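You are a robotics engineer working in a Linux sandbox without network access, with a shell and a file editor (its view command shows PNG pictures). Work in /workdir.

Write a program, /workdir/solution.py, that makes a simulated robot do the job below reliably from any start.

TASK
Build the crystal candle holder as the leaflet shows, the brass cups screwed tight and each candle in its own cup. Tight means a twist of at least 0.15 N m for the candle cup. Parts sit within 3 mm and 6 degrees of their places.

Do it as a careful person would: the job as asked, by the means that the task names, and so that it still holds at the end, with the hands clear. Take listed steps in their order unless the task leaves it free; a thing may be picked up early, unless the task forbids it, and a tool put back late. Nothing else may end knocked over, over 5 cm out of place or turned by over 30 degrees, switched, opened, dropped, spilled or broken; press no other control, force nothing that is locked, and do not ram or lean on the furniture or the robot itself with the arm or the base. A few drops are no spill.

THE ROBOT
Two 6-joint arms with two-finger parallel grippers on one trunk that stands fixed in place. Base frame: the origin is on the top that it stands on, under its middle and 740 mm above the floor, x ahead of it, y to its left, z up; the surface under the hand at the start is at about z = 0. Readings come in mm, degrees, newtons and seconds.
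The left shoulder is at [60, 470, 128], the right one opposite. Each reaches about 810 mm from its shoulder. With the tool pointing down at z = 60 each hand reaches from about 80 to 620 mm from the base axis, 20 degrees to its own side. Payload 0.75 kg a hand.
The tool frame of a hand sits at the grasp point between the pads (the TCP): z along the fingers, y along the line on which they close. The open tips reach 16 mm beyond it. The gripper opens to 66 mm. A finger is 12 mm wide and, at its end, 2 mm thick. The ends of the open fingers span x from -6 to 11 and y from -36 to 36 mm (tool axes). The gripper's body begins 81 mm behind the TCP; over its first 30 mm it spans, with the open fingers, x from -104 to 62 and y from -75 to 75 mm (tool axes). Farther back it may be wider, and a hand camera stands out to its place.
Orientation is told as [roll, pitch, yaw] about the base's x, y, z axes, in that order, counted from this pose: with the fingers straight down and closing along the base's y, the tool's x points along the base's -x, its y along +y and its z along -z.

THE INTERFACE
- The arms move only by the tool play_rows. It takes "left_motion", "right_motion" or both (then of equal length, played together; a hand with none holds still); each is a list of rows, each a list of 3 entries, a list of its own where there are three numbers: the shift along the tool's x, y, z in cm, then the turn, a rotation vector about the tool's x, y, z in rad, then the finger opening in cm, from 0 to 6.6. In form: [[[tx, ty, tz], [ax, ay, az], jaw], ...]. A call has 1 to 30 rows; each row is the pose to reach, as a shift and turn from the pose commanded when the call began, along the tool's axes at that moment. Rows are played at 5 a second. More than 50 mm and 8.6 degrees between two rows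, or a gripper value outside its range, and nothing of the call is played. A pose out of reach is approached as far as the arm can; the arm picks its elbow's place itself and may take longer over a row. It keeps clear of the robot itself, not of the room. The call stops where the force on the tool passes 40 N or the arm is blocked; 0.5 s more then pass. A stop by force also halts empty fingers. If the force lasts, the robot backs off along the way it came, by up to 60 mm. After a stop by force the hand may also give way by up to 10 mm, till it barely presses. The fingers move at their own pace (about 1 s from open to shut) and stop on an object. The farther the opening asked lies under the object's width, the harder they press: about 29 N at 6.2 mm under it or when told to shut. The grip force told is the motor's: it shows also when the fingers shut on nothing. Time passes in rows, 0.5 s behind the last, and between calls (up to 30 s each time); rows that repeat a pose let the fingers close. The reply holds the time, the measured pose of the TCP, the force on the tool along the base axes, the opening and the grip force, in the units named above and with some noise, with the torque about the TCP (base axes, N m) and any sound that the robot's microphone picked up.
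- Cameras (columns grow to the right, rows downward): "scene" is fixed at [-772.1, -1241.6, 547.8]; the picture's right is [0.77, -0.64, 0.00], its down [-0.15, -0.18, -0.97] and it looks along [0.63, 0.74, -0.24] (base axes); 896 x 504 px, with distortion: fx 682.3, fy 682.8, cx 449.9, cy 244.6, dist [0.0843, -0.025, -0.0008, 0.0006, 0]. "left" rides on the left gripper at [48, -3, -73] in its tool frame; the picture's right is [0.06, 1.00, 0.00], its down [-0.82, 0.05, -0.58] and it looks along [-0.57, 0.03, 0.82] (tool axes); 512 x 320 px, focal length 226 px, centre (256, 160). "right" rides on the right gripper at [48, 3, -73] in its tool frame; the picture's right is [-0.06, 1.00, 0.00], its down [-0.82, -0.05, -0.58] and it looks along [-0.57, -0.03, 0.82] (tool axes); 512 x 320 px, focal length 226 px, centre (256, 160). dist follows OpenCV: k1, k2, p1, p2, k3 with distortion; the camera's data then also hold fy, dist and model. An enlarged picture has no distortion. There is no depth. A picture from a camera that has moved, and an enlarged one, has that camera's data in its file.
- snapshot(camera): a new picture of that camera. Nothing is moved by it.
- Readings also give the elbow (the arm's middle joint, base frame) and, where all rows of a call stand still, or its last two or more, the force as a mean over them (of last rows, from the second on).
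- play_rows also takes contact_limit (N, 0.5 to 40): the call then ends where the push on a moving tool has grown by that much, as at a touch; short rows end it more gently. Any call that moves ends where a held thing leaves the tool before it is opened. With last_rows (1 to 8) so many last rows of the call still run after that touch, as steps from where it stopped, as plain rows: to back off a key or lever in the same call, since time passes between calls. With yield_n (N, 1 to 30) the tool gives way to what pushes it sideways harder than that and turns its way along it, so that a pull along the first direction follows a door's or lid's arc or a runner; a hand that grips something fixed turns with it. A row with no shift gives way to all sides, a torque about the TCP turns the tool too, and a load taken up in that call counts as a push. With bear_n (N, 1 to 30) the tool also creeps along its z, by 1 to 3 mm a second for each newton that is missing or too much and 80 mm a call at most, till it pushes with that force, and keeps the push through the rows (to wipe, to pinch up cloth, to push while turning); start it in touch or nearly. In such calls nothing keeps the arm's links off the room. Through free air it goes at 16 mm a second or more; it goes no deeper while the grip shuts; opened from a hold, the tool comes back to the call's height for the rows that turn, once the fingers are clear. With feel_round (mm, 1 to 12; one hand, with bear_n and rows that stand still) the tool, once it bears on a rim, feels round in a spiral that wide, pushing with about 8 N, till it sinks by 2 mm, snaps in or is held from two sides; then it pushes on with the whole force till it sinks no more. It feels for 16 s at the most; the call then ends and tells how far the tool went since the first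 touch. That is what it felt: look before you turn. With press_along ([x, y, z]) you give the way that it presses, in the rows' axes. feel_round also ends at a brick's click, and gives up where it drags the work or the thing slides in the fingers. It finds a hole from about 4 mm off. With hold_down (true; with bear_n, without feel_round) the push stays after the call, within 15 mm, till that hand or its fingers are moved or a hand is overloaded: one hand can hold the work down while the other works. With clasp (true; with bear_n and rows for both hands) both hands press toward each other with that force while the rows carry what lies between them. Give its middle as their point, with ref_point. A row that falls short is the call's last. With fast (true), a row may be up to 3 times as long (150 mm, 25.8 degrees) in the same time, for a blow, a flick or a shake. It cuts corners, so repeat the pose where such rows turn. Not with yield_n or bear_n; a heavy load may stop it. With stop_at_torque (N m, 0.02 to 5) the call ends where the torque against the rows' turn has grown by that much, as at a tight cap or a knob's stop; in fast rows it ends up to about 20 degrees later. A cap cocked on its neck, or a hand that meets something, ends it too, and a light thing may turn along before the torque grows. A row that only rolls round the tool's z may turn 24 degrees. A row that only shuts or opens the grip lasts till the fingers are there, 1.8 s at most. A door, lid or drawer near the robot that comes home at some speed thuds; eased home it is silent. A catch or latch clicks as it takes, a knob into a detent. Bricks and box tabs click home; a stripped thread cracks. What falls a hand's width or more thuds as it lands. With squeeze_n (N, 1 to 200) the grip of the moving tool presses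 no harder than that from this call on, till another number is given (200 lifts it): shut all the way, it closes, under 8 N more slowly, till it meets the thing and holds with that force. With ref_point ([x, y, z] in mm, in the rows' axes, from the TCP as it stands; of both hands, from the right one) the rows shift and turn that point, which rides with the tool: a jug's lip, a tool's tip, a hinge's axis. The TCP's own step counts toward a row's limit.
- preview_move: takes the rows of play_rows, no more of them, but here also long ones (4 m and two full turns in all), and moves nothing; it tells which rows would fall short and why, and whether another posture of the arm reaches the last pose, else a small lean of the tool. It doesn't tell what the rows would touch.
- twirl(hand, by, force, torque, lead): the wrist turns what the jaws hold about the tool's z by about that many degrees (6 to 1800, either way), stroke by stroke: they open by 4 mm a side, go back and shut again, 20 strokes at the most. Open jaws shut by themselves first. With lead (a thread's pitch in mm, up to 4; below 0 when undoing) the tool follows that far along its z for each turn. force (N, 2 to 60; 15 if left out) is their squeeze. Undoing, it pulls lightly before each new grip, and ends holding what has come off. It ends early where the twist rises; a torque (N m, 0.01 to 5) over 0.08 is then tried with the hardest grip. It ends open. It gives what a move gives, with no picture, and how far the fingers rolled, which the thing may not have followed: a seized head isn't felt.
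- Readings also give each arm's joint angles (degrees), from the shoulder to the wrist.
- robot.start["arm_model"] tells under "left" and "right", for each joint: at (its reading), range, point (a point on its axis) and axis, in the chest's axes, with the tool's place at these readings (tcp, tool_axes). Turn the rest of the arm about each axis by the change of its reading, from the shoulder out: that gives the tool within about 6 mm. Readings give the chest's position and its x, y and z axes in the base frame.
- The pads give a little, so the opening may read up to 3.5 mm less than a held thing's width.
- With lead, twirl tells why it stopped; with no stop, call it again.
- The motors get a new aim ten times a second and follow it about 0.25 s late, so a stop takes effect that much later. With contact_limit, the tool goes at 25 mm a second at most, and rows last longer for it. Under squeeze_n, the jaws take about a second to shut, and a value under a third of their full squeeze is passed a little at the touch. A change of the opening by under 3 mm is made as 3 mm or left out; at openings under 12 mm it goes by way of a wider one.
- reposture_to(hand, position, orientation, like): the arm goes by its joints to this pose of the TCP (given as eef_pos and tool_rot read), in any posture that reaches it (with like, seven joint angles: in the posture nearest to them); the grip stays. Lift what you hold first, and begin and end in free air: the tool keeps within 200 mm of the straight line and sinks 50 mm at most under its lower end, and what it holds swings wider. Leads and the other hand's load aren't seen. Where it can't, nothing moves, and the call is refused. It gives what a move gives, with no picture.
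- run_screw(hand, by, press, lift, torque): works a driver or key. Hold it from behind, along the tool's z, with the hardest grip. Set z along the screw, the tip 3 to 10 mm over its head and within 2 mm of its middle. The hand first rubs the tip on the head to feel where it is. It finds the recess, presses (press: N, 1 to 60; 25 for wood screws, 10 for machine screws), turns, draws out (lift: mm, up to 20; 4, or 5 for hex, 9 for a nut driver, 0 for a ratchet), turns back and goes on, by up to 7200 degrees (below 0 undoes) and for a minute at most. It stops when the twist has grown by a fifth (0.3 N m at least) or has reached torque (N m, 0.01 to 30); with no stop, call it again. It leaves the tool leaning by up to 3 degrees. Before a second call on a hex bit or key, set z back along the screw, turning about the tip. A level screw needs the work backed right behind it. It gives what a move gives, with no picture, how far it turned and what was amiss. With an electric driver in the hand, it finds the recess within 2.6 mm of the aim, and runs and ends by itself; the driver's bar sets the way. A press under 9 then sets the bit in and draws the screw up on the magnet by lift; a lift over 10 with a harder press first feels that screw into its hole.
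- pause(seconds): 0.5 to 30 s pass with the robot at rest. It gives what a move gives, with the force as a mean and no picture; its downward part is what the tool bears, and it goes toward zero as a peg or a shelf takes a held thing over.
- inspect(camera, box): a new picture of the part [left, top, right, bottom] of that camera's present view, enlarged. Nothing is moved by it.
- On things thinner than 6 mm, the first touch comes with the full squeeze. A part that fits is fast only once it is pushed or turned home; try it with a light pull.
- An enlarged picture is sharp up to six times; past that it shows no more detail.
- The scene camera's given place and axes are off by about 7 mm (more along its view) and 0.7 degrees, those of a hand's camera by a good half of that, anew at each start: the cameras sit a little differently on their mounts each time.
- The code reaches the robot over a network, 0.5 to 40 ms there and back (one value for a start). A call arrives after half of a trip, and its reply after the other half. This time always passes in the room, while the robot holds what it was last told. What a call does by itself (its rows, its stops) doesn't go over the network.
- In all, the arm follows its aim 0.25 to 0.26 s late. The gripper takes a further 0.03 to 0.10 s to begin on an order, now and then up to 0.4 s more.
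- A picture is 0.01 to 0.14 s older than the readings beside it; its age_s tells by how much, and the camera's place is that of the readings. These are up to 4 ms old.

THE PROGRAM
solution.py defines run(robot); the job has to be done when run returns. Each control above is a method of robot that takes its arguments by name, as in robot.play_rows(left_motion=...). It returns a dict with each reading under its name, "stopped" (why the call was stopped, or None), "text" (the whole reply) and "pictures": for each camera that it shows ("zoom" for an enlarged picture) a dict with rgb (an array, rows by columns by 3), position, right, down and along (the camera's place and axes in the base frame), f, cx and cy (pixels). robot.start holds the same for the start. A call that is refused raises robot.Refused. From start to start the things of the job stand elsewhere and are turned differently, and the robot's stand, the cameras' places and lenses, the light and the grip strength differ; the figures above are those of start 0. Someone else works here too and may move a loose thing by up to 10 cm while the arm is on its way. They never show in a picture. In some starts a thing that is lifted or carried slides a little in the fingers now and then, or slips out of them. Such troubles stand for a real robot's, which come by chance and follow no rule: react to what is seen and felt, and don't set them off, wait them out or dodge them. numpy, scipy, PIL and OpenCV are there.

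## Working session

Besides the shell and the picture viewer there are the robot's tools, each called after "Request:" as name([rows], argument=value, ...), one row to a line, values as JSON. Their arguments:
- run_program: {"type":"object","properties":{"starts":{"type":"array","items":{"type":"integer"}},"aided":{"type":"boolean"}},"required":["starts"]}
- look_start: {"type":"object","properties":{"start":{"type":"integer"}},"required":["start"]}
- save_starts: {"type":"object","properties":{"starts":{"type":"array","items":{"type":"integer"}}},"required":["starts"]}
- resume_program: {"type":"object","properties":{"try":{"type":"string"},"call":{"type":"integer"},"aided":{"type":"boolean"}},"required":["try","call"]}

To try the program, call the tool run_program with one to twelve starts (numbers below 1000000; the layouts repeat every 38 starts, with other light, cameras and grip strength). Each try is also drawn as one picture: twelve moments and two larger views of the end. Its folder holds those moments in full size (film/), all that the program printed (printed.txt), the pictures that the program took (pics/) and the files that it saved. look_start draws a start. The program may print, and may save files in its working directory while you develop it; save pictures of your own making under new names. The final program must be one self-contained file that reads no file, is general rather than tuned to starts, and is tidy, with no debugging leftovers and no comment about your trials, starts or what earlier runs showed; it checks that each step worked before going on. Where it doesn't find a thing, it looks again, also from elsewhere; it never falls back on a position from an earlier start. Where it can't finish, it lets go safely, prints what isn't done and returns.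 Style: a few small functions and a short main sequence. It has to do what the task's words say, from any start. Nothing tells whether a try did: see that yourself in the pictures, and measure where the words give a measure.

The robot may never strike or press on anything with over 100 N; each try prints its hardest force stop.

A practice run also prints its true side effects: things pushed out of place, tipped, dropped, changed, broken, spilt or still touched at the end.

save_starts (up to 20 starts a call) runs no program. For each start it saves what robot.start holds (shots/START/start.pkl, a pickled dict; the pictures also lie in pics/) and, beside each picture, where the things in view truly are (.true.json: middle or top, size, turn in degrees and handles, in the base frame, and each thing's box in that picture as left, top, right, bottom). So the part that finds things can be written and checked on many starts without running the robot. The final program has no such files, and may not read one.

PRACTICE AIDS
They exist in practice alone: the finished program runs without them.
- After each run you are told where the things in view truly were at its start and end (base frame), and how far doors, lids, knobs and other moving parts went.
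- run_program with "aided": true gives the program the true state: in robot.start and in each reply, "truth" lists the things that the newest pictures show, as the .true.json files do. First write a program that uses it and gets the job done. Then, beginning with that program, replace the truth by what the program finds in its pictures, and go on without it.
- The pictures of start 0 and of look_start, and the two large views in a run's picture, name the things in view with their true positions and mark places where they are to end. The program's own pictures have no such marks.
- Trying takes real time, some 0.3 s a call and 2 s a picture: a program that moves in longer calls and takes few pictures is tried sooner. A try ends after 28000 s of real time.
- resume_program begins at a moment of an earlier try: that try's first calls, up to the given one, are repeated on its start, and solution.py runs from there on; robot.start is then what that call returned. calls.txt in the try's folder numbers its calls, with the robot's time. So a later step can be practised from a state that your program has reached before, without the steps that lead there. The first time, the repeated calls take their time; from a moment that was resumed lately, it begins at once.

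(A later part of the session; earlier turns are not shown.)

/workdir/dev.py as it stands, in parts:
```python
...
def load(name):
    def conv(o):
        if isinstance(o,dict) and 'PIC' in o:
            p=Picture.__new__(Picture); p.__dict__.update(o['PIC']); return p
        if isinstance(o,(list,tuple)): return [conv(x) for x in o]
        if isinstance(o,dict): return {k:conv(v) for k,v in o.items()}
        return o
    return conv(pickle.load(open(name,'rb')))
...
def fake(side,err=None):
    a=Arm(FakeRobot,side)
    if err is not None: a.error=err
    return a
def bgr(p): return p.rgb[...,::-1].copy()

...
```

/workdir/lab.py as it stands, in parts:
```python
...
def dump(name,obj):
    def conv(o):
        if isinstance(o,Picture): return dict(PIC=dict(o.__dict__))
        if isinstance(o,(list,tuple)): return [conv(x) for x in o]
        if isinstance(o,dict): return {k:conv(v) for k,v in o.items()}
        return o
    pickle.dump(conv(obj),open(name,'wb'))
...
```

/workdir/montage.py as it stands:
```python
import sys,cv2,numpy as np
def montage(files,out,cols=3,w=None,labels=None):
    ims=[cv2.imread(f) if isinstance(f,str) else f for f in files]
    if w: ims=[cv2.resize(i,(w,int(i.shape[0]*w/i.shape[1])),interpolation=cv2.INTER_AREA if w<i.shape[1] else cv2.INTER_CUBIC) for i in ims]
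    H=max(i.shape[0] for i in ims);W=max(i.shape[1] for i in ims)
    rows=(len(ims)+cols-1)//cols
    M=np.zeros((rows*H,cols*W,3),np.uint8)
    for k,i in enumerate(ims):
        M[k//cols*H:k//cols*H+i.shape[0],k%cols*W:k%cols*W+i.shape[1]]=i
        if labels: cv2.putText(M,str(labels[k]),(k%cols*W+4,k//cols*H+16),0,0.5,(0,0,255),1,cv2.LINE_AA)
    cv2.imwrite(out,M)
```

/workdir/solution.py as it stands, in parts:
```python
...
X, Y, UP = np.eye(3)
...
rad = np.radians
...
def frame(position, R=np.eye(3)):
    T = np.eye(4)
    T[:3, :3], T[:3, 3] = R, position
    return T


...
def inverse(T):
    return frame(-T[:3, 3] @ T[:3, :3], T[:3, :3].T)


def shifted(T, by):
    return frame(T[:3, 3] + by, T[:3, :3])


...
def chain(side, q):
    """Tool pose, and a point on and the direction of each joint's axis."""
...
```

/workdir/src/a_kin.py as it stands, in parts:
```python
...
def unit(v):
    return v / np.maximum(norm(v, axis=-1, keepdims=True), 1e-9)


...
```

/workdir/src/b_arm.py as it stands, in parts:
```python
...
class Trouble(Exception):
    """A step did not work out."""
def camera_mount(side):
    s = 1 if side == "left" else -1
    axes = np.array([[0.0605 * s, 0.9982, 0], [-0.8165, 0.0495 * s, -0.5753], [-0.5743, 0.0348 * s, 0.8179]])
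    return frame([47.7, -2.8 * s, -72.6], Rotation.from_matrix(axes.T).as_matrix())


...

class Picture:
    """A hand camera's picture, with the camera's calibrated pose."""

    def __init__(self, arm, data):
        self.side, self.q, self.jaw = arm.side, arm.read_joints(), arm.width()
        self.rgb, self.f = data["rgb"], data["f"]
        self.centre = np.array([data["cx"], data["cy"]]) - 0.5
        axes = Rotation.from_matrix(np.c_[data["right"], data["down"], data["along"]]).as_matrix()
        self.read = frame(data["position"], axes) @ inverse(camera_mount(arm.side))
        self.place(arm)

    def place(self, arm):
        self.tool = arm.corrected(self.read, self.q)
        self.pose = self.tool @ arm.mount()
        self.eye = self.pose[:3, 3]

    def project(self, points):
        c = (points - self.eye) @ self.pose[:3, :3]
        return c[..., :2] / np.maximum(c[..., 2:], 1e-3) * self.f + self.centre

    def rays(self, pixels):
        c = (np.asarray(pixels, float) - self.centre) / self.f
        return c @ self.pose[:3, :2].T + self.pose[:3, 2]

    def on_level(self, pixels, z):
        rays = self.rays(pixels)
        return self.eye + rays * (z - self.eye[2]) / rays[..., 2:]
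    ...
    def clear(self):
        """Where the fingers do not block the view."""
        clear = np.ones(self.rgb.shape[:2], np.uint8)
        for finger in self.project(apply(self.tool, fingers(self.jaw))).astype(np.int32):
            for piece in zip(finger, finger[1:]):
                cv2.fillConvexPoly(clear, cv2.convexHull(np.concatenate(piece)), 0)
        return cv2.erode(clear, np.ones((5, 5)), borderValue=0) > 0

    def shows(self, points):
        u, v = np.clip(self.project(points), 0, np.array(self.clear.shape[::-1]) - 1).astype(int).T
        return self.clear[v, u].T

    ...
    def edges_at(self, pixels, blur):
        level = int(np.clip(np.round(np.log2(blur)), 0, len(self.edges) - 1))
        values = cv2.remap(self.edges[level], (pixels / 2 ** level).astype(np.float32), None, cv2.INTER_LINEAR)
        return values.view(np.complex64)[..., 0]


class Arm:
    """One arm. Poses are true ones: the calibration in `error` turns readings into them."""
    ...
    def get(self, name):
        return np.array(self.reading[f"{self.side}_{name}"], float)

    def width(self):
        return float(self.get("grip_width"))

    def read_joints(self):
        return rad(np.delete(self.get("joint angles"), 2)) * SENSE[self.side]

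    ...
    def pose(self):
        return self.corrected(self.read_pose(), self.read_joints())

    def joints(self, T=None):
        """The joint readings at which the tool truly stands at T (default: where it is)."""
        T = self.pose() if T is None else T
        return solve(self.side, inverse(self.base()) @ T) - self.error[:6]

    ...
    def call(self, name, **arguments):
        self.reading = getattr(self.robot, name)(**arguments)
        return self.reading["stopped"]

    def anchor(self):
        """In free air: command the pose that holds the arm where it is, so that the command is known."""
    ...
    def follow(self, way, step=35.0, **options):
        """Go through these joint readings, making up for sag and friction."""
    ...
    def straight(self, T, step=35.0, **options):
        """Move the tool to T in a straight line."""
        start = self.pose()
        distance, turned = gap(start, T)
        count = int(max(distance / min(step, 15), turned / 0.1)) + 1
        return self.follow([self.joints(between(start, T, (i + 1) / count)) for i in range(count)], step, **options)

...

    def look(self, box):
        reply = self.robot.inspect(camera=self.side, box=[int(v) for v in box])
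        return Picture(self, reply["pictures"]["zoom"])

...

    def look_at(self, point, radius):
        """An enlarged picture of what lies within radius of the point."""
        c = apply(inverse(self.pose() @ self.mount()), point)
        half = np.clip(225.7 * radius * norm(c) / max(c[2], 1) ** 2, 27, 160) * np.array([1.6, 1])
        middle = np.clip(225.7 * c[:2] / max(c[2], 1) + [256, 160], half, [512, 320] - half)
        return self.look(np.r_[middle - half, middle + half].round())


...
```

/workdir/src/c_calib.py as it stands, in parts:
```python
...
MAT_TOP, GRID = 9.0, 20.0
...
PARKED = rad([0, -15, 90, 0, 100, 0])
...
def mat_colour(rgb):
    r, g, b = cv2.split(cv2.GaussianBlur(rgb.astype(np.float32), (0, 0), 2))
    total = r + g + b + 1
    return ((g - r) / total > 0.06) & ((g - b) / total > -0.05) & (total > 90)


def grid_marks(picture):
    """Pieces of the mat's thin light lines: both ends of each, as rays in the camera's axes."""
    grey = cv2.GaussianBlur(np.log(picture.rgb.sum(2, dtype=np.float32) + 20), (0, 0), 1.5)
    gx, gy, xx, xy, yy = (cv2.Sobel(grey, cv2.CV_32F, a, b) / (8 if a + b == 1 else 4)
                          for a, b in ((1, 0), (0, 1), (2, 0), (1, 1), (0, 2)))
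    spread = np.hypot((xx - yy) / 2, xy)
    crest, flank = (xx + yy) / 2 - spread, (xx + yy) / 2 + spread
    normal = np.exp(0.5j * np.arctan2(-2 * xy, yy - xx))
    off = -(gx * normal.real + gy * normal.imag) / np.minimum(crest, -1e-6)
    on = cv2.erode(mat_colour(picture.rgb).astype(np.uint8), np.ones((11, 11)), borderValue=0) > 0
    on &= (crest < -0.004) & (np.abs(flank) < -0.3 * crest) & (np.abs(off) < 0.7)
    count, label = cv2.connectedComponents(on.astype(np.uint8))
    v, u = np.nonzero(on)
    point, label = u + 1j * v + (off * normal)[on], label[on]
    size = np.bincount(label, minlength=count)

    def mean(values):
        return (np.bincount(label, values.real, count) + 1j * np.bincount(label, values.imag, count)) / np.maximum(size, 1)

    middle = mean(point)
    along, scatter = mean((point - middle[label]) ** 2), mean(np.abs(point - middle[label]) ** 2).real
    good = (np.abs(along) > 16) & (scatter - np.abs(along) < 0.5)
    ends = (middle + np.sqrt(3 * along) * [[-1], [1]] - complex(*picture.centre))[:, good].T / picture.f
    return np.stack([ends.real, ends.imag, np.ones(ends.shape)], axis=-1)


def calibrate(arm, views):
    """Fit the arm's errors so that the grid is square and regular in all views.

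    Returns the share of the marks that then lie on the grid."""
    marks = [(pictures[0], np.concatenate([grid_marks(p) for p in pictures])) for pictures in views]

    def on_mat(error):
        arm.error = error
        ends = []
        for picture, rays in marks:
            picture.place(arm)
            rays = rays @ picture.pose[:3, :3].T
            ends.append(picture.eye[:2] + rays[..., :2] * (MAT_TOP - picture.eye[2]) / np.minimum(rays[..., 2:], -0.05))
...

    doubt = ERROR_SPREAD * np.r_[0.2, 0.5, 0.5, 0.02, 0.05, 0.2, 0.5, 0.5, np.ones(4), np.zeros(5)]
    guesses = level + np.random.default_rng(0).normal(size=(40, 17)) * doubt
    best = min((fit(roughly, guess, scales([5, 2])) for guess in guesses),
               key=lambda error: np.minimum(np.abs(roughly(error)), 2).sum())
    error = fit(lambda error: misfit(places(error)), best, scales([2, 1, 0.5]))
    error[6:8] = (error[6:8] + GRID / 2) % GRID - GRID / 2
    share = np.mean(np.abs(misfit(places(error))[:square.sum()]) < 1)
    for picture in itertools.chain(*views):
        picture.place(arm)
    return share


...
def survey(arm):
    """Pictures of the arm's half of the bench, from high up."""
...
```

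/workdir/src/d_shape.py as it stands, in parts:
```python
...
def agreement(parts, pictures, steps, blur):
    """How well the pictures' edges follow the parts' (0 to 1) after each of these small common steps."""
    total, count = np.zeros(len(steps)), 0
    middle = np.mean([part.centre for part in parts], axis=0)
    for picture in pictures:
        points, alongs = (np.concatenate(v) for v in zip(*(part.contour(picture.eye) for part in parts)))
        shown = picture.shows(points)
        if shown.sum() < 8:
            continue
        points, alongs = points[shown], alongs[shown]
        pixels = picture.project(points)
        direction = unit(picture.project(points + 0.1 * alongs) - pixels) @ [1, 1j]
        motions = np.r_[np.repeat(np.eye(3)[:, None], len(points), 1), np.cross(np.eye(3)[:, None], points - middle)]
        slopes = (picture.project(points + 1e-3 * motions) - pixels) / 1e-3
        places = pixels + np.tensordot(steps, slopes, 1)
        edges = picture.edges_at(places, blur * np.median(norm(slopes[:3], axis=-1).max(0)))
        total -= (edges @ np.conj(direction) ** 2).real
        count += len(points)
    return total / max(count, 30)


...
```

```bash
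cd /workdir; df -h . | tail -1; python - <<'E'
s=open('src/b_arm.py').read()
old=s[s.index('class Picture:'):s.index('    def place(self, arm):')]
new='''class Picture:
    """A hand camera's picture, put together from one or more tiles, with the camera's calibrated pose."""

    def __init__(self, arm, tiles):
        first = tiles[0]
        self.side, self.q, self.jaw = arm.side, arm.read_joints(), arm.width()
        self.f, self.centre = first["f"], np.array([first["cx"], first["cy"]]) - 0.5
        corners = np.round([(first["cy"] - tile["cy"], first["cx"] - tile["cx"]) for tile in tiles]).astype(int)
        rows, columns = first["rgb"].shape[:2]
        self.rgb = np.zeros((*corners.max(0) + (rows, columns), 3), np.uint8)
        self.seamless = np.zeros(self.rgb.shape[:2], np.uint8)
        for (v, u), tile in zip(corners, tiles):
            self.rgb[v:v + rows, u:u + columns] = tile["rgb"]
            self.seamless[v + 2:v + rows - 2, u + 2:u + columns - 2] = 1
        axes = Rotation.from_matrix(np.c_[first["right"], first["down"], first["along"]]).as_matrix()
        self.read = frame(first["position"], axes) @ inverse(camera_mount(arm.side))
        self.place(arm)

'''
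s=s.replace(old,new)
s=s.replace("clear = np.ones(self.rgb.shape[:2], np.uint8)\n","clear = self.seamless.copy()\n")
old=s[s.index('    def look(self, box):'):s.index('    def look_at(self')]
new='''    def look(self, *boxes):
        replies = [self.robot.inspect(camera=self.side, box=[int(v) for v in box]) for box in boxes]
        return Picture(self, [reply["pictures"]["zoom"] for reply in replies])

    def look_around(self):
        """The upper two thirds of the camera's view, enlarged three times."""
        self.call("pause", seconds=0.5)
        return self.look(*[(x, y, x + 171, y + 107) for x in (0, 170, 341) for y in (0, 106)])

'''
s=s.replace(old,new)
open('src/b_arm.py','w').write(s)
s=open('src/c_calib.py').read()
s=s.replace("def calibrate(arm, views):","def calibrate(arm, pictures):")
s=s.replace("marks = [(pictures[0], np.concatenate([grid_marks(p) for p in pictures])) for pictures in views]","marks = [(picture, grid_marks(picture)) for picture in pictures]")
s=s.replace("for picture in itertools.chain(*views):","for picture in pictures:")
s=s.replace("on = cv2.erode(mat_colour(picture.rgb).astype(np.uint8), np.ones((11, 11)), borderValue=0) > 0","on = cv2.erode(mat_colour(picture.rgb) * picture.seamless, np.ones((9, 9))) > 0")
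open('src/c_calib.py','w').write(s)
s=open('lab.py').read()
s=s.replace("if isinstance(o,Picture): return dict(PIC=dict(o.__dict__))","if isinstance(o,Picture): return dict(PIC={k:(cv2.imencode('.png',v)[1] if k in('rgb','seamless') else v) for k,v in o.__dict__.items() if k not in('clear','edges')})")
open('lab.py','w').write(s)
s=open('dev.py').read()
s=s.replace("p.__dict__.update(o['PIC']); return p","p.__dict__.update({k:(cv2.imdecode(v,-1) if k in('rgb','seamless') and v.ndim<3 and min(v.shape+(1,)*(v.ndim==1))==1 else v) for k,v in o['PIC'].items()}); p.__dict__.setdefault('seamless',np.ones(p.rgb.shape[:2],np.uint8)); return p")
open('dev.py','w').write(s)
E
cat > exp.py <<'E'
def run(robot):
    arms={s:Arm(robot,s) for s in('left','right')}
    for a in arms.values():
        a.anchor(); a.straight(shifted(a.pose(),UP*max(0,280-a.pose()[2,3]))) if a.get('joint angles')[3]>50 else a.follow([a.joints()+rad([0,-25,25,0,0,0])])
        a.follow([PARKED])
    V={}; truth={}
    for s,a in arms.items():
        V[s]=survey(a)
        print(s,round(calibrate(a,V[s]),3),np.degrees(a.error[:6]).round(1),a.error[6:12].round(1),np.degrees(a.error[15:]).round(1))
    dump('survey.pkl',dict(V=V,err={s:a.error for s,a in arms.items()}))
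E
cat src/*.py lab.py exp.py > solution.py
```

```text
/dev/vda        252G  2.3G   79G   3% /
```

Request:
run_program(starts=[0,3,12,13,23,27])

```text
start 0: the program ran to its end; ended at 87 s after 154 calls; force stops 0; side effects: none; picture: runs/014_start0/film.png
truly, at the start (base frame, mm): crystal ball middle [378.0, 244.0, 28.0], turned 121.0 degrees; spool spacer middle [167.0, 204.0, 12.0], turned -165.0 degrees; crystal ball middle [91.0, 61.0, 19.0], turned -144.0 degrees; drip dish middle [273.0, -185.0, 16.0], turned -32.0 degrees; green candle middle [220.0, -57.0, 59.0], turned -90.0 degrees; spool spacer middle [207.0, 141.0, 16.0], turned -25.0 degrees; crystal ball middle [109.0, 229.0, 19.0], turned 178.0 degrees; spool spacer middle [363.0, 337.0, 16.0], turned 49.0 degrees; crystal ball middle [87.0, 342.0, 19.0], turned -40.0 degrees; drip dish middle [256.0, -278.0, 16.0], turned 173.0 degrees; cream candle middle [220.0, -102.0, 59.0], turned -90.0 degrees; crystal ball middle [433.0, 376.0, 19.0], turned -125.0 degrees; drip dish middle [359.0, -174.0, 16.0], turned -83.0 degrees; pink candle middle [220.0, -12.0, 59.0], turned -90.0 degrees; candle cup middle [104.0, -140.0, 17.0], turned -51.0 degrees; candle cup middle [343.0, -320.0, 15.0], turned 178.0 degrees
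truly, at the end (base frame, mm): crystal ball middle [378.0, 244.0, 28.0], turned 121.0 degrees; spool spacer middle [167.0, 204.0, 12.0], turned -165.0 degrees; crystal ball middle [91.0, 61.0, 19.0], turned -144.0 degrees; drip dish middle [273.0, -185.0, 16.0], turned -32.0 degrees; green candle middle [220.0, -57.0, 59.0], turned -90.0 degrees; spool spacer middle [207.0, 141.0, 16.0], turned -25.0 degrees; crystal ball middle [109.0, 229.0, 19.0], turned 178.0 degrees; spool spacer middle [363.0, 337.0, 16.0], turned 49.0 degrees; crystal ball middle [87.0, 342.0, 19.0], turned -40.0 degrees; cream candle middle [220.0, -102.0, 59.0], turned -90.0 degrees; crystal ball middle [433.0, 376.0, 19.0], turned -125.0 degrees; drip dish middle [359.0, -174.0, 16.0], turned -83.0 degrees; pink candle middle [220.0, -12.0, 59.0], turned -90.0 degrees; candle cup middle [104.0, -140.0, 17.0], turned -51.0 degrees; candle cup middle [343.0, -320.0, 15.0], turned 178.0 degrees; candle cup middle [418.0, -321.0, 15.0], turned 177.0 degrees
left 0.999 [-0.4  0.5 -0.3  1.1 -1.6  1.6] [ 9.1 -2.  -0.1 -3.6 -2.4  3.5] [-0.  -0.3]
right 0.999 [-0.3 -0.5  0.   0.7 -0.8  5.1] [-8.9 -1.1  1.  -1.1 -1.9  2.2] [-0.1  0.5]

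start 3: the program ran to its end; ended at 89 s after 154 calls; force stops 0; side effects: none; picture: runs/014_start3/film.png
truly, at the start (base frame, mm): crystal ball middle [121.0, 138.0, 28.0], turned 132.0 degrees; spool spacer middle [37.0, 102.0, 7.0], turned -82.0 degrees; crystal ball middle [290.0, 280.0, 28.0], turned 91.0 degrees; drip dish middle [182.0, -206.0, 16.0], turned 130.0 degrees; green candle middle [120.0, -57.0, 59.0], turned -90.0 degrees; crystal ball middle [125.0, 332.0, 28.0], turned -23.0 degrees; spool spacer middle [129.0, 52.0, 16.0], turned 171.0 degrees; crystal ball middle [-65.0, 207.0, 19.0], turned -147.0 degrees; spool spacer middle [360.0, 267.0, 12.0], turned -86.0 degrees; crystal ball middle [197.0, 392.0, 19.0], turned 106.0 degrees; drip dish middle [67.0, -275.0, 12.0], turned -80.0 degrees; cream candle middle [120.0, -102.0, 59.0], turned -90.0 degrees; crystal ball middle [377.0, 401.0, 19.0], turned -30.0 degrees; drip dish middle [377.0, -264.0, 7.0], turned 159.0 degrees; pink candle middle [120.0, -12.0, 59.0], turned -90.0 degrees; candle cup middle [5.0, -123.0, 17.0], turned 169.0 degrees
truly, at the end (base frame, mm): crystal ball middle [121.0, 138.0, 28.0], turned 132.0 degrees; spool spacer middle [37.0, 102.0, 7.0], turned -82.0 degrees; crystal ball middle [290.0, 280.0, 28.0], turned 91.0 degrees; drip dish middle [182.0, -206.0, 16.0], turned 130.0 degrees; green candle middle [120.0, -57.0, 59.0], turned -90.0 degrees; crystal ball middle [125.0, 332.0, 28.0], turned -23.0 degrees; spool spacer middle [129.0, 52.0, 16.0], turned 171.0 degrees; crystal ball middle [-65.0, 207.0, 19.0], turned -147.0 degrees; spool spacer middle [360.0, 267.0, 12.0], turned -86.0 degrees; crystal ball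 middle [197.0, 392.0, 19.0], turned 106.0 degrees; drip dish middle [67.0, -275.0, 12.0], turned -80.0 degrees; cream candle middle [120.0, -102.0, 59.0], turned -90.0 degrees; crystal ball middle [377.0, 401.0, 19.0], turned -30.0 degrees; drip dish middle [377.0, -264.0, 7.0], turned 159.0 degrees; pink candle middle [120.0, -12.0, 59.0], turned -90.0 degrees; candle cup middle [5.0, -123.0, 17.0], turned 169.0 degrees
left 0.999 [-0.6 -0.1  0.2  2.   0.2  0.1] [-3.5 -1.8  0.3  0.6 -4.4  0.8] [ 0.1 -0.1]
right 0.993 [-1.4 -0.5  0.3  4.2 -2.   1.4] [-9.8 -3.2  1.3  2.3 -2.9  2.9] [0.  0.1]

start 12: the program ran to its end; ended at 91 s after 154 calls; force stops 0; side effects: none; picture: runs/014_start12/film.png
truly, at the start (base frame, mm): crystal ball middle [80.0, 291.0, 28.0], turned 115.0 degrees; spool spacer middle [185.0, 406.0, 7.0], turned -160.0 degrees; crystal ball middle [-19.0, 266.0, 19.0], turned 98.0 degrees; drip dish middle [-30.0, -163.0, 7.0], turned -104.0 degrees; green candle middle [120.0, -57.0, 59.0], turned -90.0 degrees; crystal ball middle [303.0, 368.0, 19.0], turned -110.0 degrees; spool spacer middle [192.0, 261.0, 16.0], turned -161.0 degrees; crystal ball middle [124.0, 201.0, 28.0], turned -67.0 degrees; spool spacer middle [449.0, 329.0, 7.0], turned 117.0 degrees; crystal ball middle [3.0, 115.0, 19.0], turned 111.0 degrees; drip dish middle [123.0, 107.0, 16.0], turned -107.0 degrees; cream candle middle [120.0, -102.0, 59.0], turned -90.0 degrees; crystal ball middle [290.0, 230.0, 28.0], turned -90.0 degrees; drip dish middle [235.0, -190.0, 16.0], turned 72.0 degrees; pink candle middle [120.0, -12.0, 59.0], turned -90.0 degrees; candle cup middle [186.0, -323.0, 15.0], turned -2.0 degrees
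truly, at the end (base frame, mm): crystal ball middle [80.0, 291.0, 28.0], turned 115.0 degrees; spool spacer middle [185.0, 406.0, 7.0], turned -160.0 degrees; crystal ball middle [-19.0, 266.0, 19.0], turned 98.0 degrees; drip dish middle [-30.0, -163.0, 7.0], turned -104.0 degrees; green candle middle [120.0, -57.0, 59.0], turned -90.0 degrees; crystal ball middle [303.0, 368.0, 19.0], turned -110.0 degrees; spool spacer middle [192.0, 261.0, 16.0], turned -161.0 degrees; crystal ball middle [124.0, 201.0, 28.0], turned -67.0 degrees; spool spacer middle [449.0, 329.0, 7.0], turned 117.0 degrees; crystal ball middle [3.0, 115.0, 19.0], turned 111.0 degrees; drip dish middle [123.0, 107.0, 16.0], turned -107.0 degrees; cream candle middle [120.0, -102.0, 59.0], turned -90.0 degrees; crystal ball middle [290.0, 230.0, 28.0], turned -90.0 degrees; drip dish middle [235.0, -190.0, 16.0], turned 72.0 degrees; pink candle middle [120.0, -12.0, 59.0], turned -90.0 degrees; candle cup middle [186.0, -323.0, 15.0], turned -2.0 degrees
left 0.996 [ 0.4 -0.7  0.  -1.2 -1.2 -1.8] [-9.5  1.6 -0.7 -1.4 -0.7 -2.3] [-0.1  0.6]
right 0.997 [-0.2 -0.1 -0.2  0.5 -1.7  0.4] [ 8.3 -1.1  1.3 -0.9  2.3 -2.7] [-0.2  0.1]

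start 13: the program ran to its end; ended at 90 s after 154 calls; force stops 0; side effects: none; picture: runs/014_start13/film.png
truly, at the start (base frame, mm): crystal ball middle [302.0, 436.0, 19.0], turned 126.0 degrees; spool spacer middle [385.0, 290.0, 16.0], turned 178.0 degrees; crystal ball middle [274.0, 319.0, 28.0], turned -26.0 degrees; drip dish middle [72.0, -215.0, 7.0], turned 151.0 degrees; green candle middle [220.0, -57.0, 59.0], turned -90.0 degrees; crystal ball middle [300.0, 245.0, 28.0], turned 2.0 degrees; spool spacer middle [115.0, 140.0, 7.0], turned -121.0 degrees; crystal ball middle [224.0, 110.0, 28.0], turned -89.0 degrees; spool spacer middle [100.0, 218.0, 7.0], turned -175.0 degrees; crystal ball middle [511.0, 307.0, 19.0], turned -157.0 degrees; drip dish middle [163.0, -205.0, 11.0], turned 91.0 degrees; cream candle middle [220.0, -102.0, 59.0], turned -90.0 degrees; crystal ball middle [449.0, 411.0, 19.0], turned 49.0 degrees; drip dish middle [280.0, -296.0, 13.0], turned 107.0 degrees; pink candle middle [220.0, -12.0, 59.0], turned -90.0 degrees; candle cup middle [442.0, -270.0, 26.0], turned -68.0 degrees
truly, at the end (base frame, mm): crystal ball middle [302.0, 436.0, 19.0], turned 126.0 degrees; spool spacer middle [385.0, 290.0, 16.0], turned 178.0 degrees; crystal ball middle [274.0, 319.0, 28.0], turned -26.0 degrees; drip dish middle [72.0, -215.0, 7.0], turned 151.0 degrees; green candle middle [220.0, -57.0, 59.0], turned -90.0 degrees; crystal ball middle [300.0, 245.0, 28.0], turned 2.0 degrees; spool spacer middle [115.0, 140.0, 7.0], turned -121.0 degrees; crystal ball middle [224.0, 110.0, 28.0], turned -89.0 degrees; spool spacer middle [100.0, 218.0, 7.0], turned -175.0 degrees; crystal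 ball middle [511.0, 307.0, 19.0], turned -157.0 degrees; drip dish middle [163.0, -205.0, 11.0], turned 91.0 degrees; cream candle middle [220.0, -102.0, 59.0], turned -90.0 degrees; crystal ball middle [449.0, 411.0, 19.0], turned 49.0 degrees; drip dish middle [280.0, -296.0, 13.0], turned 107.0 degrees; pink candle middle [220.0, -12.0, 59.0], turned -90.0 degrees; candle cup middle [442.0, -270.0, 26.0], turned -68.0 degrees
left 0.996 [ 0.1 -0.1 -0.  -0.2 -0.8  3. ] [-8.6 -0.3  0.6  2.1 -1.1 -4.9] [0.  0.1]
right 0.996 [ 0.7 -0.  -1.1 -2.5 -2.3  0.8] [ 1.4  2.4 -0.7  0.1 -1.5 -3.4] [-0.1  0.5]

start 23: the program ran to its end; ended at 89 s after 154 calls; force stops 0; side effects: none; picture: runs/014_start23/film.png
truly, at the start (base frame, mm): crystal ball middle [203.0, 320.0, 28.0], turned -117.0 degrees; spool spacer middle [169.0, -196.0, 13.0], turned 131.0 degrees; crystal ball middle [210.0, 77.0, 28.0], turned 36.0 degrees; drip dish middle [230.0, -180.0, 16.0], turned -90.0 degrees; green candle middle [220.0, -57.0, 59.0], turned -90.0 degrees; crystal ball middle [356.0, 392.0, 19.0], turned 47.0 degrees; spool spacer middle [222.0, 385.0, 7.0], turned -10.0 degrees; crystal ball middle [310.0, 230.0, 28.0], turned -90.0 degrees; crystal ball middle [381.0, 262.0, 28.0], turned -15.0 degrees; drip dish middle [351.0, -211.0, 16.0], turned 142.0 degrees; cream candle middle [220.0, -102.0, 59.0], turned -90.0 degrees; crystal ball middle [544.0, 302.0, 19.0], turned 0.0 degrees; drip dish middle [530.0, -268.0, 7.0], turned 10.0 degrees; pink candle middle [220.0, -12.0, 59.0], turned -90.0 degrees; candle cup middle [271.0, -69.0, 26.0], turned 174.0 degrees; candle cup middle [117.0, -182.0, 17.0], turned 161.0 degrees
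truly, at the end (base frame, mm): crystal ball middle [203.0, 320.0, 28.0], turned -117.0 degrees; spool spacer middle [169.0, -196.0, 13.0], turned 131.0 degrees; crystal ball middle [210.0, 77.0, 28.0], turned 36.0 degrees; drip dish middle [230.0, -180.0, 16.0], turned -90.0 degrees; green candle middle [220.0, -57.0, 59.0], turned -90.0 degrees; crystal ball middle [356.0, 392.0, 19.0], turned 47.0 degrees; spool spacer middle [222.0, 385.0, 7.0], turned -10.0 degrees; crystal ball middle [310.0, 230.0, 28.0], turned -90.0 degrees; crystal ball middle [381.0, 262.0, 28.0], turned -15.0 degrees; drip dish middle [351.0, -211.0, 16.0], turned 142.0 degrees; cream candle middle [220.0, -102.0, 59.0], turned -90.0 degrees; crystal ball middle [544.0, 302.0, 19.0], turned 0.0 degrees; drip dish middle [530.0, -268.0, 7.0], turned 10.0 degrees; pink candle middle [220.0, -12.0, 59.0], turned -90.0 degrees; candle cup middle [271.0, -69.0, 26.0], turned 174.0 degrees; candle cup middle [117.0, -182.0, 17.0], turned 161.0 degrees
left 0.997 [-1.2  0.5  0.2  3.7  0.6 -1.3] [ 0.3 -1.3  0.9  2.6 -0.7  4.3] [ 0.4 -0.6]
right 1.0 [-0.2 -0.3 -0.5  0.9  1.7  0.8] [-2.8 -0.4 -0.1 -0.  -0.6  0.3] [0.1 0.7]

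start 27: the program ran to its end; ended at 86 s after 154 calls; force stops 0; side effects: none; picture: runs/014_start27/film.png
truly, at the start (base frame, mm): crystal ball middle [196.0, 397.0, 22.0], turned -65.0 degrees; spool spacer middle [318.0, 217.0, 16.0], turned -158.0 degrees; crystal ball middle [399.0, 331.0, 28.0], turned 31.0 degrees; drip dish middle [343.0, -264.0, 16.0], turned 55.0 degrees; green candle middle [220.0, -57.0, 59.0], turned -90.0 degrees; crystal ball middle [393.0, 236.0, 28.0], turned -163.0 degrees; spool spacer middle [262.0, 150.0, 16.0], turned -66.0 degrees; crystal ball middle [329.0, 417.0, 19.0], turned -1.0 degrees; spool spacer middle [131.0, -182.0, 7.0], turned -71.0 degrees; crystal ball middle [52.0, 141.0, 19.0], turned 79.0 degrees; drip dish middle [315.0, -180.0, 16.0], turned -90.0 degrees; cream candle middle [220.0, -102.0, 59.0], turned -90.0 degrees; crystal ball middle [566.0, 301.0, 19.0], turned 77.0 degrees; drip dish middle [230.0, -197.0, 16.0], turned 78.0 degrees; pink candle middle [220.0, -12.0, 59.0], turned -90.0 degrees; candle cup middle [147.0, -237.0, 17.0], turned 60.0 degrees
truly, at the end (base frame, mm): crystal ball middle [196.0, 397.0, 22.0], turned -65.0 degrees; spool spacer middle [318.0, 217.0, 16.0], turned -158.0 degrees; crystal ball middle [399.0, 331.0, 28.0], turned 31.0 degrees; drip dish middle [343.0, -264.0, 16.0], turned 55.0 degrees; green candle middle [220.0, -57.0, 59.0], turned -90.0 degrees; crystal ball middle [393.0, 236.0, 28.0], turned -163.0 degrees; spool spacer middle [262.0, 150.0, 16.0], turned -66.0 degrees; crystal ball middle [329.0, 417.0, 19.0], turned -1.0 degrees; spool spacer middle [131.0, -182.0, 7.0], turned -71.0 degrees; crystal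 ball middle [52.0, 141.0, 19.0], turned 79.0 degrees; drip dish middle [315.0, -180.0, 16.0], turned -90.0 degrees; cream candle middle [220.0, -102.0, 59.0], turned -90.0 degrees; crystal ball middle [566.0, 301.0, 19.0], turned 77.0 degrees; drip dish middle [230.0, -197.0, 16.0], turned 78.0 degrees; pink candle middle [220.0, -12.0, 59.0], turned -90.0 degrees; candle cup middle [508.0, -231.0, 17.0], turned -137.0 degrees
left 1.0 [-0.  -0.2 -0.1 -0.1  2.3  0.4] [ 2.8 -0.7 -0.2  0.4 -1.1 -1.5] [-0.1  0.2]
right 1.0 [-0.4  0.3  0.1  1.3  1.4 -2.8] [ 1.1 -1.3  1.2 -0.9  0.6 -3.8] [-0.  -0.2]
```

```bash
cd /workdir; du -sh runs/014*
```

```text
52M	runs/014_start0
51M	runs/014_start12
52M	runs/014_start13
50M	runs/014_start23
54M	runs/014_start27
57M	runs/014_start3
```

```bash
cd /workdir; cat > src/f_find.py <<'E'
# ---------------------------------------------------------------- finding things

CELL = 2.0
PLAN = np.stack(np.meshgrid(np.arange(-110, 700, CELL), np.arange(-420, 570, CELL), indexing="ij"), axis=-1)


def plan_points(z):
    return np.dstack([PLAN, np.broadcast_to(z, PLAN.shape[:2])])


def overlooks(picture, points):
    """Which of the points the picture shows from above, rather than from the side."""
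    return picture.shows(points) & (unit(picture.eye - points)[..., 2] > 0.65)


def mat_in_plan(pictures):
    """For each cell of the plan: 1 where the pictures show the mat, -1 where they do not, 0 if unseen."""
    points, votes = plan_points(MAT_TOP), 0
    for picture in pictures:
        pixels = picture.project(points).astype(np.float32)
        on_mat = cv2.remap(mat_colour(picture.rgb).astype(np.uint8), pixels, None, cv2.INTER_NEAREST)
        votes = votes + overlooks(picture, points) * np.where(on_mat, 2, -1)
    return np.sign(votes)


def align(arms, pictures):
    """The grid leaves each arm's place open by whole squares; the mat's outline settles that."""
    left, right = (mat_in_plan([p for p in pictures if p.side == arm.side]) for arm in arms)
    squares = [np.array(n) * GRID for n in itertools.product(range(-2, 3), repeat=2)]
    arms[1].error[6:8] += max(squares, key=lambda s: (left * np.roll(right, (s / CELL).astype(int), (0, 1))).sum())
    common = (arms[0].error[6:8] + arms[1].error[6:8]) / 2
    for arm in arms:
        arm.error[6:8] -= common
        for picture in pictures:
            if picture.side == arm.side:
                picture.place(arm)


def largest(mask):
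    labels, count = ndimage.label(mask)
    if not count:
        raise Trouble("the mat and the holder's base are not to be seen")
    return labels == 1 + np.argmax(np.bincount(labels[mask])[1:])


def find_mat(pictures):
    """The mat's corners, and roughly the middle of the base that stands on it."""
    mask = largest(ndimage.binary_opening(mat_in_plan(pictures) > 0, iterations=2))
    spans = [np.nonzero(mask.sum(other) > 0.25 * mask.sum(other).max())[0][[0, -1]] for other in (1, 0)]
    (x0, x1), (y0, y1) = spans
    base = largest(ndimage.binary_opening(~mask[x0:x1, y0:y1], np.ones((35, 60))))
    return PLAN[[x0, x1], [y0, y1]], PLAN[x0:x1, y0:y1][base].mean(0)


def roundness(pictures, heights, radius):
    """For each cell of the plan, how much edges at these heights circle round it at about this radius."""
    points, field, count = plan_points(heights), 0, 0
    for picture in pictures:
        seen = overlooks(picture, points)
        if seen.any():
            pixels = picture.project(points)
            along_x = unit(picture.project(points + X) - pixels) @ [1, 1j]
            field = field + seen * picture.edges_at(pixels, picture.f / (picture.eye[2] - 20)) * np.conj(along_x) ** 2
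            count = count + seen
    field = field / np.sqrt(count * (count + 1.0) + 1e-6)
    offset = CELL * (np.arange(-18, 19)[:, None] - 1j * np.arange(-18, 19) + 1e-9)
    ring = np.exp(-((np.abs(offset) - radius) / 2.5) ** 2)
    kernel = ring * (offset / np.abs(offset)) ** 2 / ring.sum()
    return sum(cv2.filter2D(np.ascontiguousarray(take(field)), -1, take(kernel)) for take in (np.real, np.imag))


E
cat >> dev.py <<'E'
def survey_of(path):
    D=load(path); arms=[fake(s,D['err'][s].copy()) for s in('left','right')]
    pics=[p for s in('left','right') for p in D['V'][s]]
    return arms,pics
def truth_of(n):
    th={}
    for f in glob.glob(f'/workdir/shots/{n%38}/pics/*.true.json'):
        for t in json.load(open(f))['things']: th[(t['name'],tuple(t['centre']))]=t
    return list(th.values())
def mosaic(pics,z=15):
    P=plan_points(z); best=np.zeros(P.shape[:2]); O=np.zeros(P.shape,np.uint8)
    for p in pics:
        w=p.shows(P)*unit(p.eye-P)[...,2]; m=w>best; best[m]=w[m]
        O[m]=cv2.remap(cv2.blur(bgr(p),(3,3)),p.project(P).astype(np.float32),None,1)[m]
    return O
E
cat > t.py <<'E'
from dev import *
ims=[]
for n in (0,3,12,13,23,27):
    t=time.time(); arms,pics=survey_of(f'runs/014_start{n}/survey.pkl'); align(arms,pics); mat,base=find_mat(pics)
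    g=[t['centre'] for t in truth_of(n) if t['name']=='green candle'][0]
    print(n,arms[0].error[6:8],(mat-base).ravel(),base-g[:2],time.time()-t)
    if n in (0,3,13):
        sup=MAT_TOP*((PLAN>=mat[0])&(PLAN<=mat[1])).all(-1)
        ims.append(mosaic(pics))
        for h,r in ((13,12.5),(13,26.5),(19,23.5),(34,14)):
            R=roundness(pics,sup+h,r); ims.append(cv2.applyColorMap((np.clip(R/.4,0,1)*255).astype(np.uint8),2))
        print(time.time()-t)
montage([i[::-1,::-1] for i in ims],'v/m.png',5,w=400)
E
python t.py
```

```text
0 [-0.98  9.57] [-172.29 -323.16   93.71  322.84] [134.29  84.16] 2.190351724624634
7.509868860244751
3 [ 3.15 10.65] [-170.54 -323.79   93.46  322.21] [130.54  84.79] 1.9292683601379395
6.65419864654541
12 [ 1.1  11.37] [-173.02 -323.22   94.98  322.78] [135.02  82.22] 1.649324655532837
13 [4.99 8.65] [-172.25 -325.26   93.75  322.74] [138.25  82.26] 1.687743902206421
6.421438455581665
23 [1.59 9.51] [-172.79 -322.3    93.21  321.7 ] [126.79  83.3 ] 1.6478197574615479
27 [ 0.83 10.28] [-172.72 -322.63   93.28  323.37] [122.72  83.63] 1.7334489822387695
```

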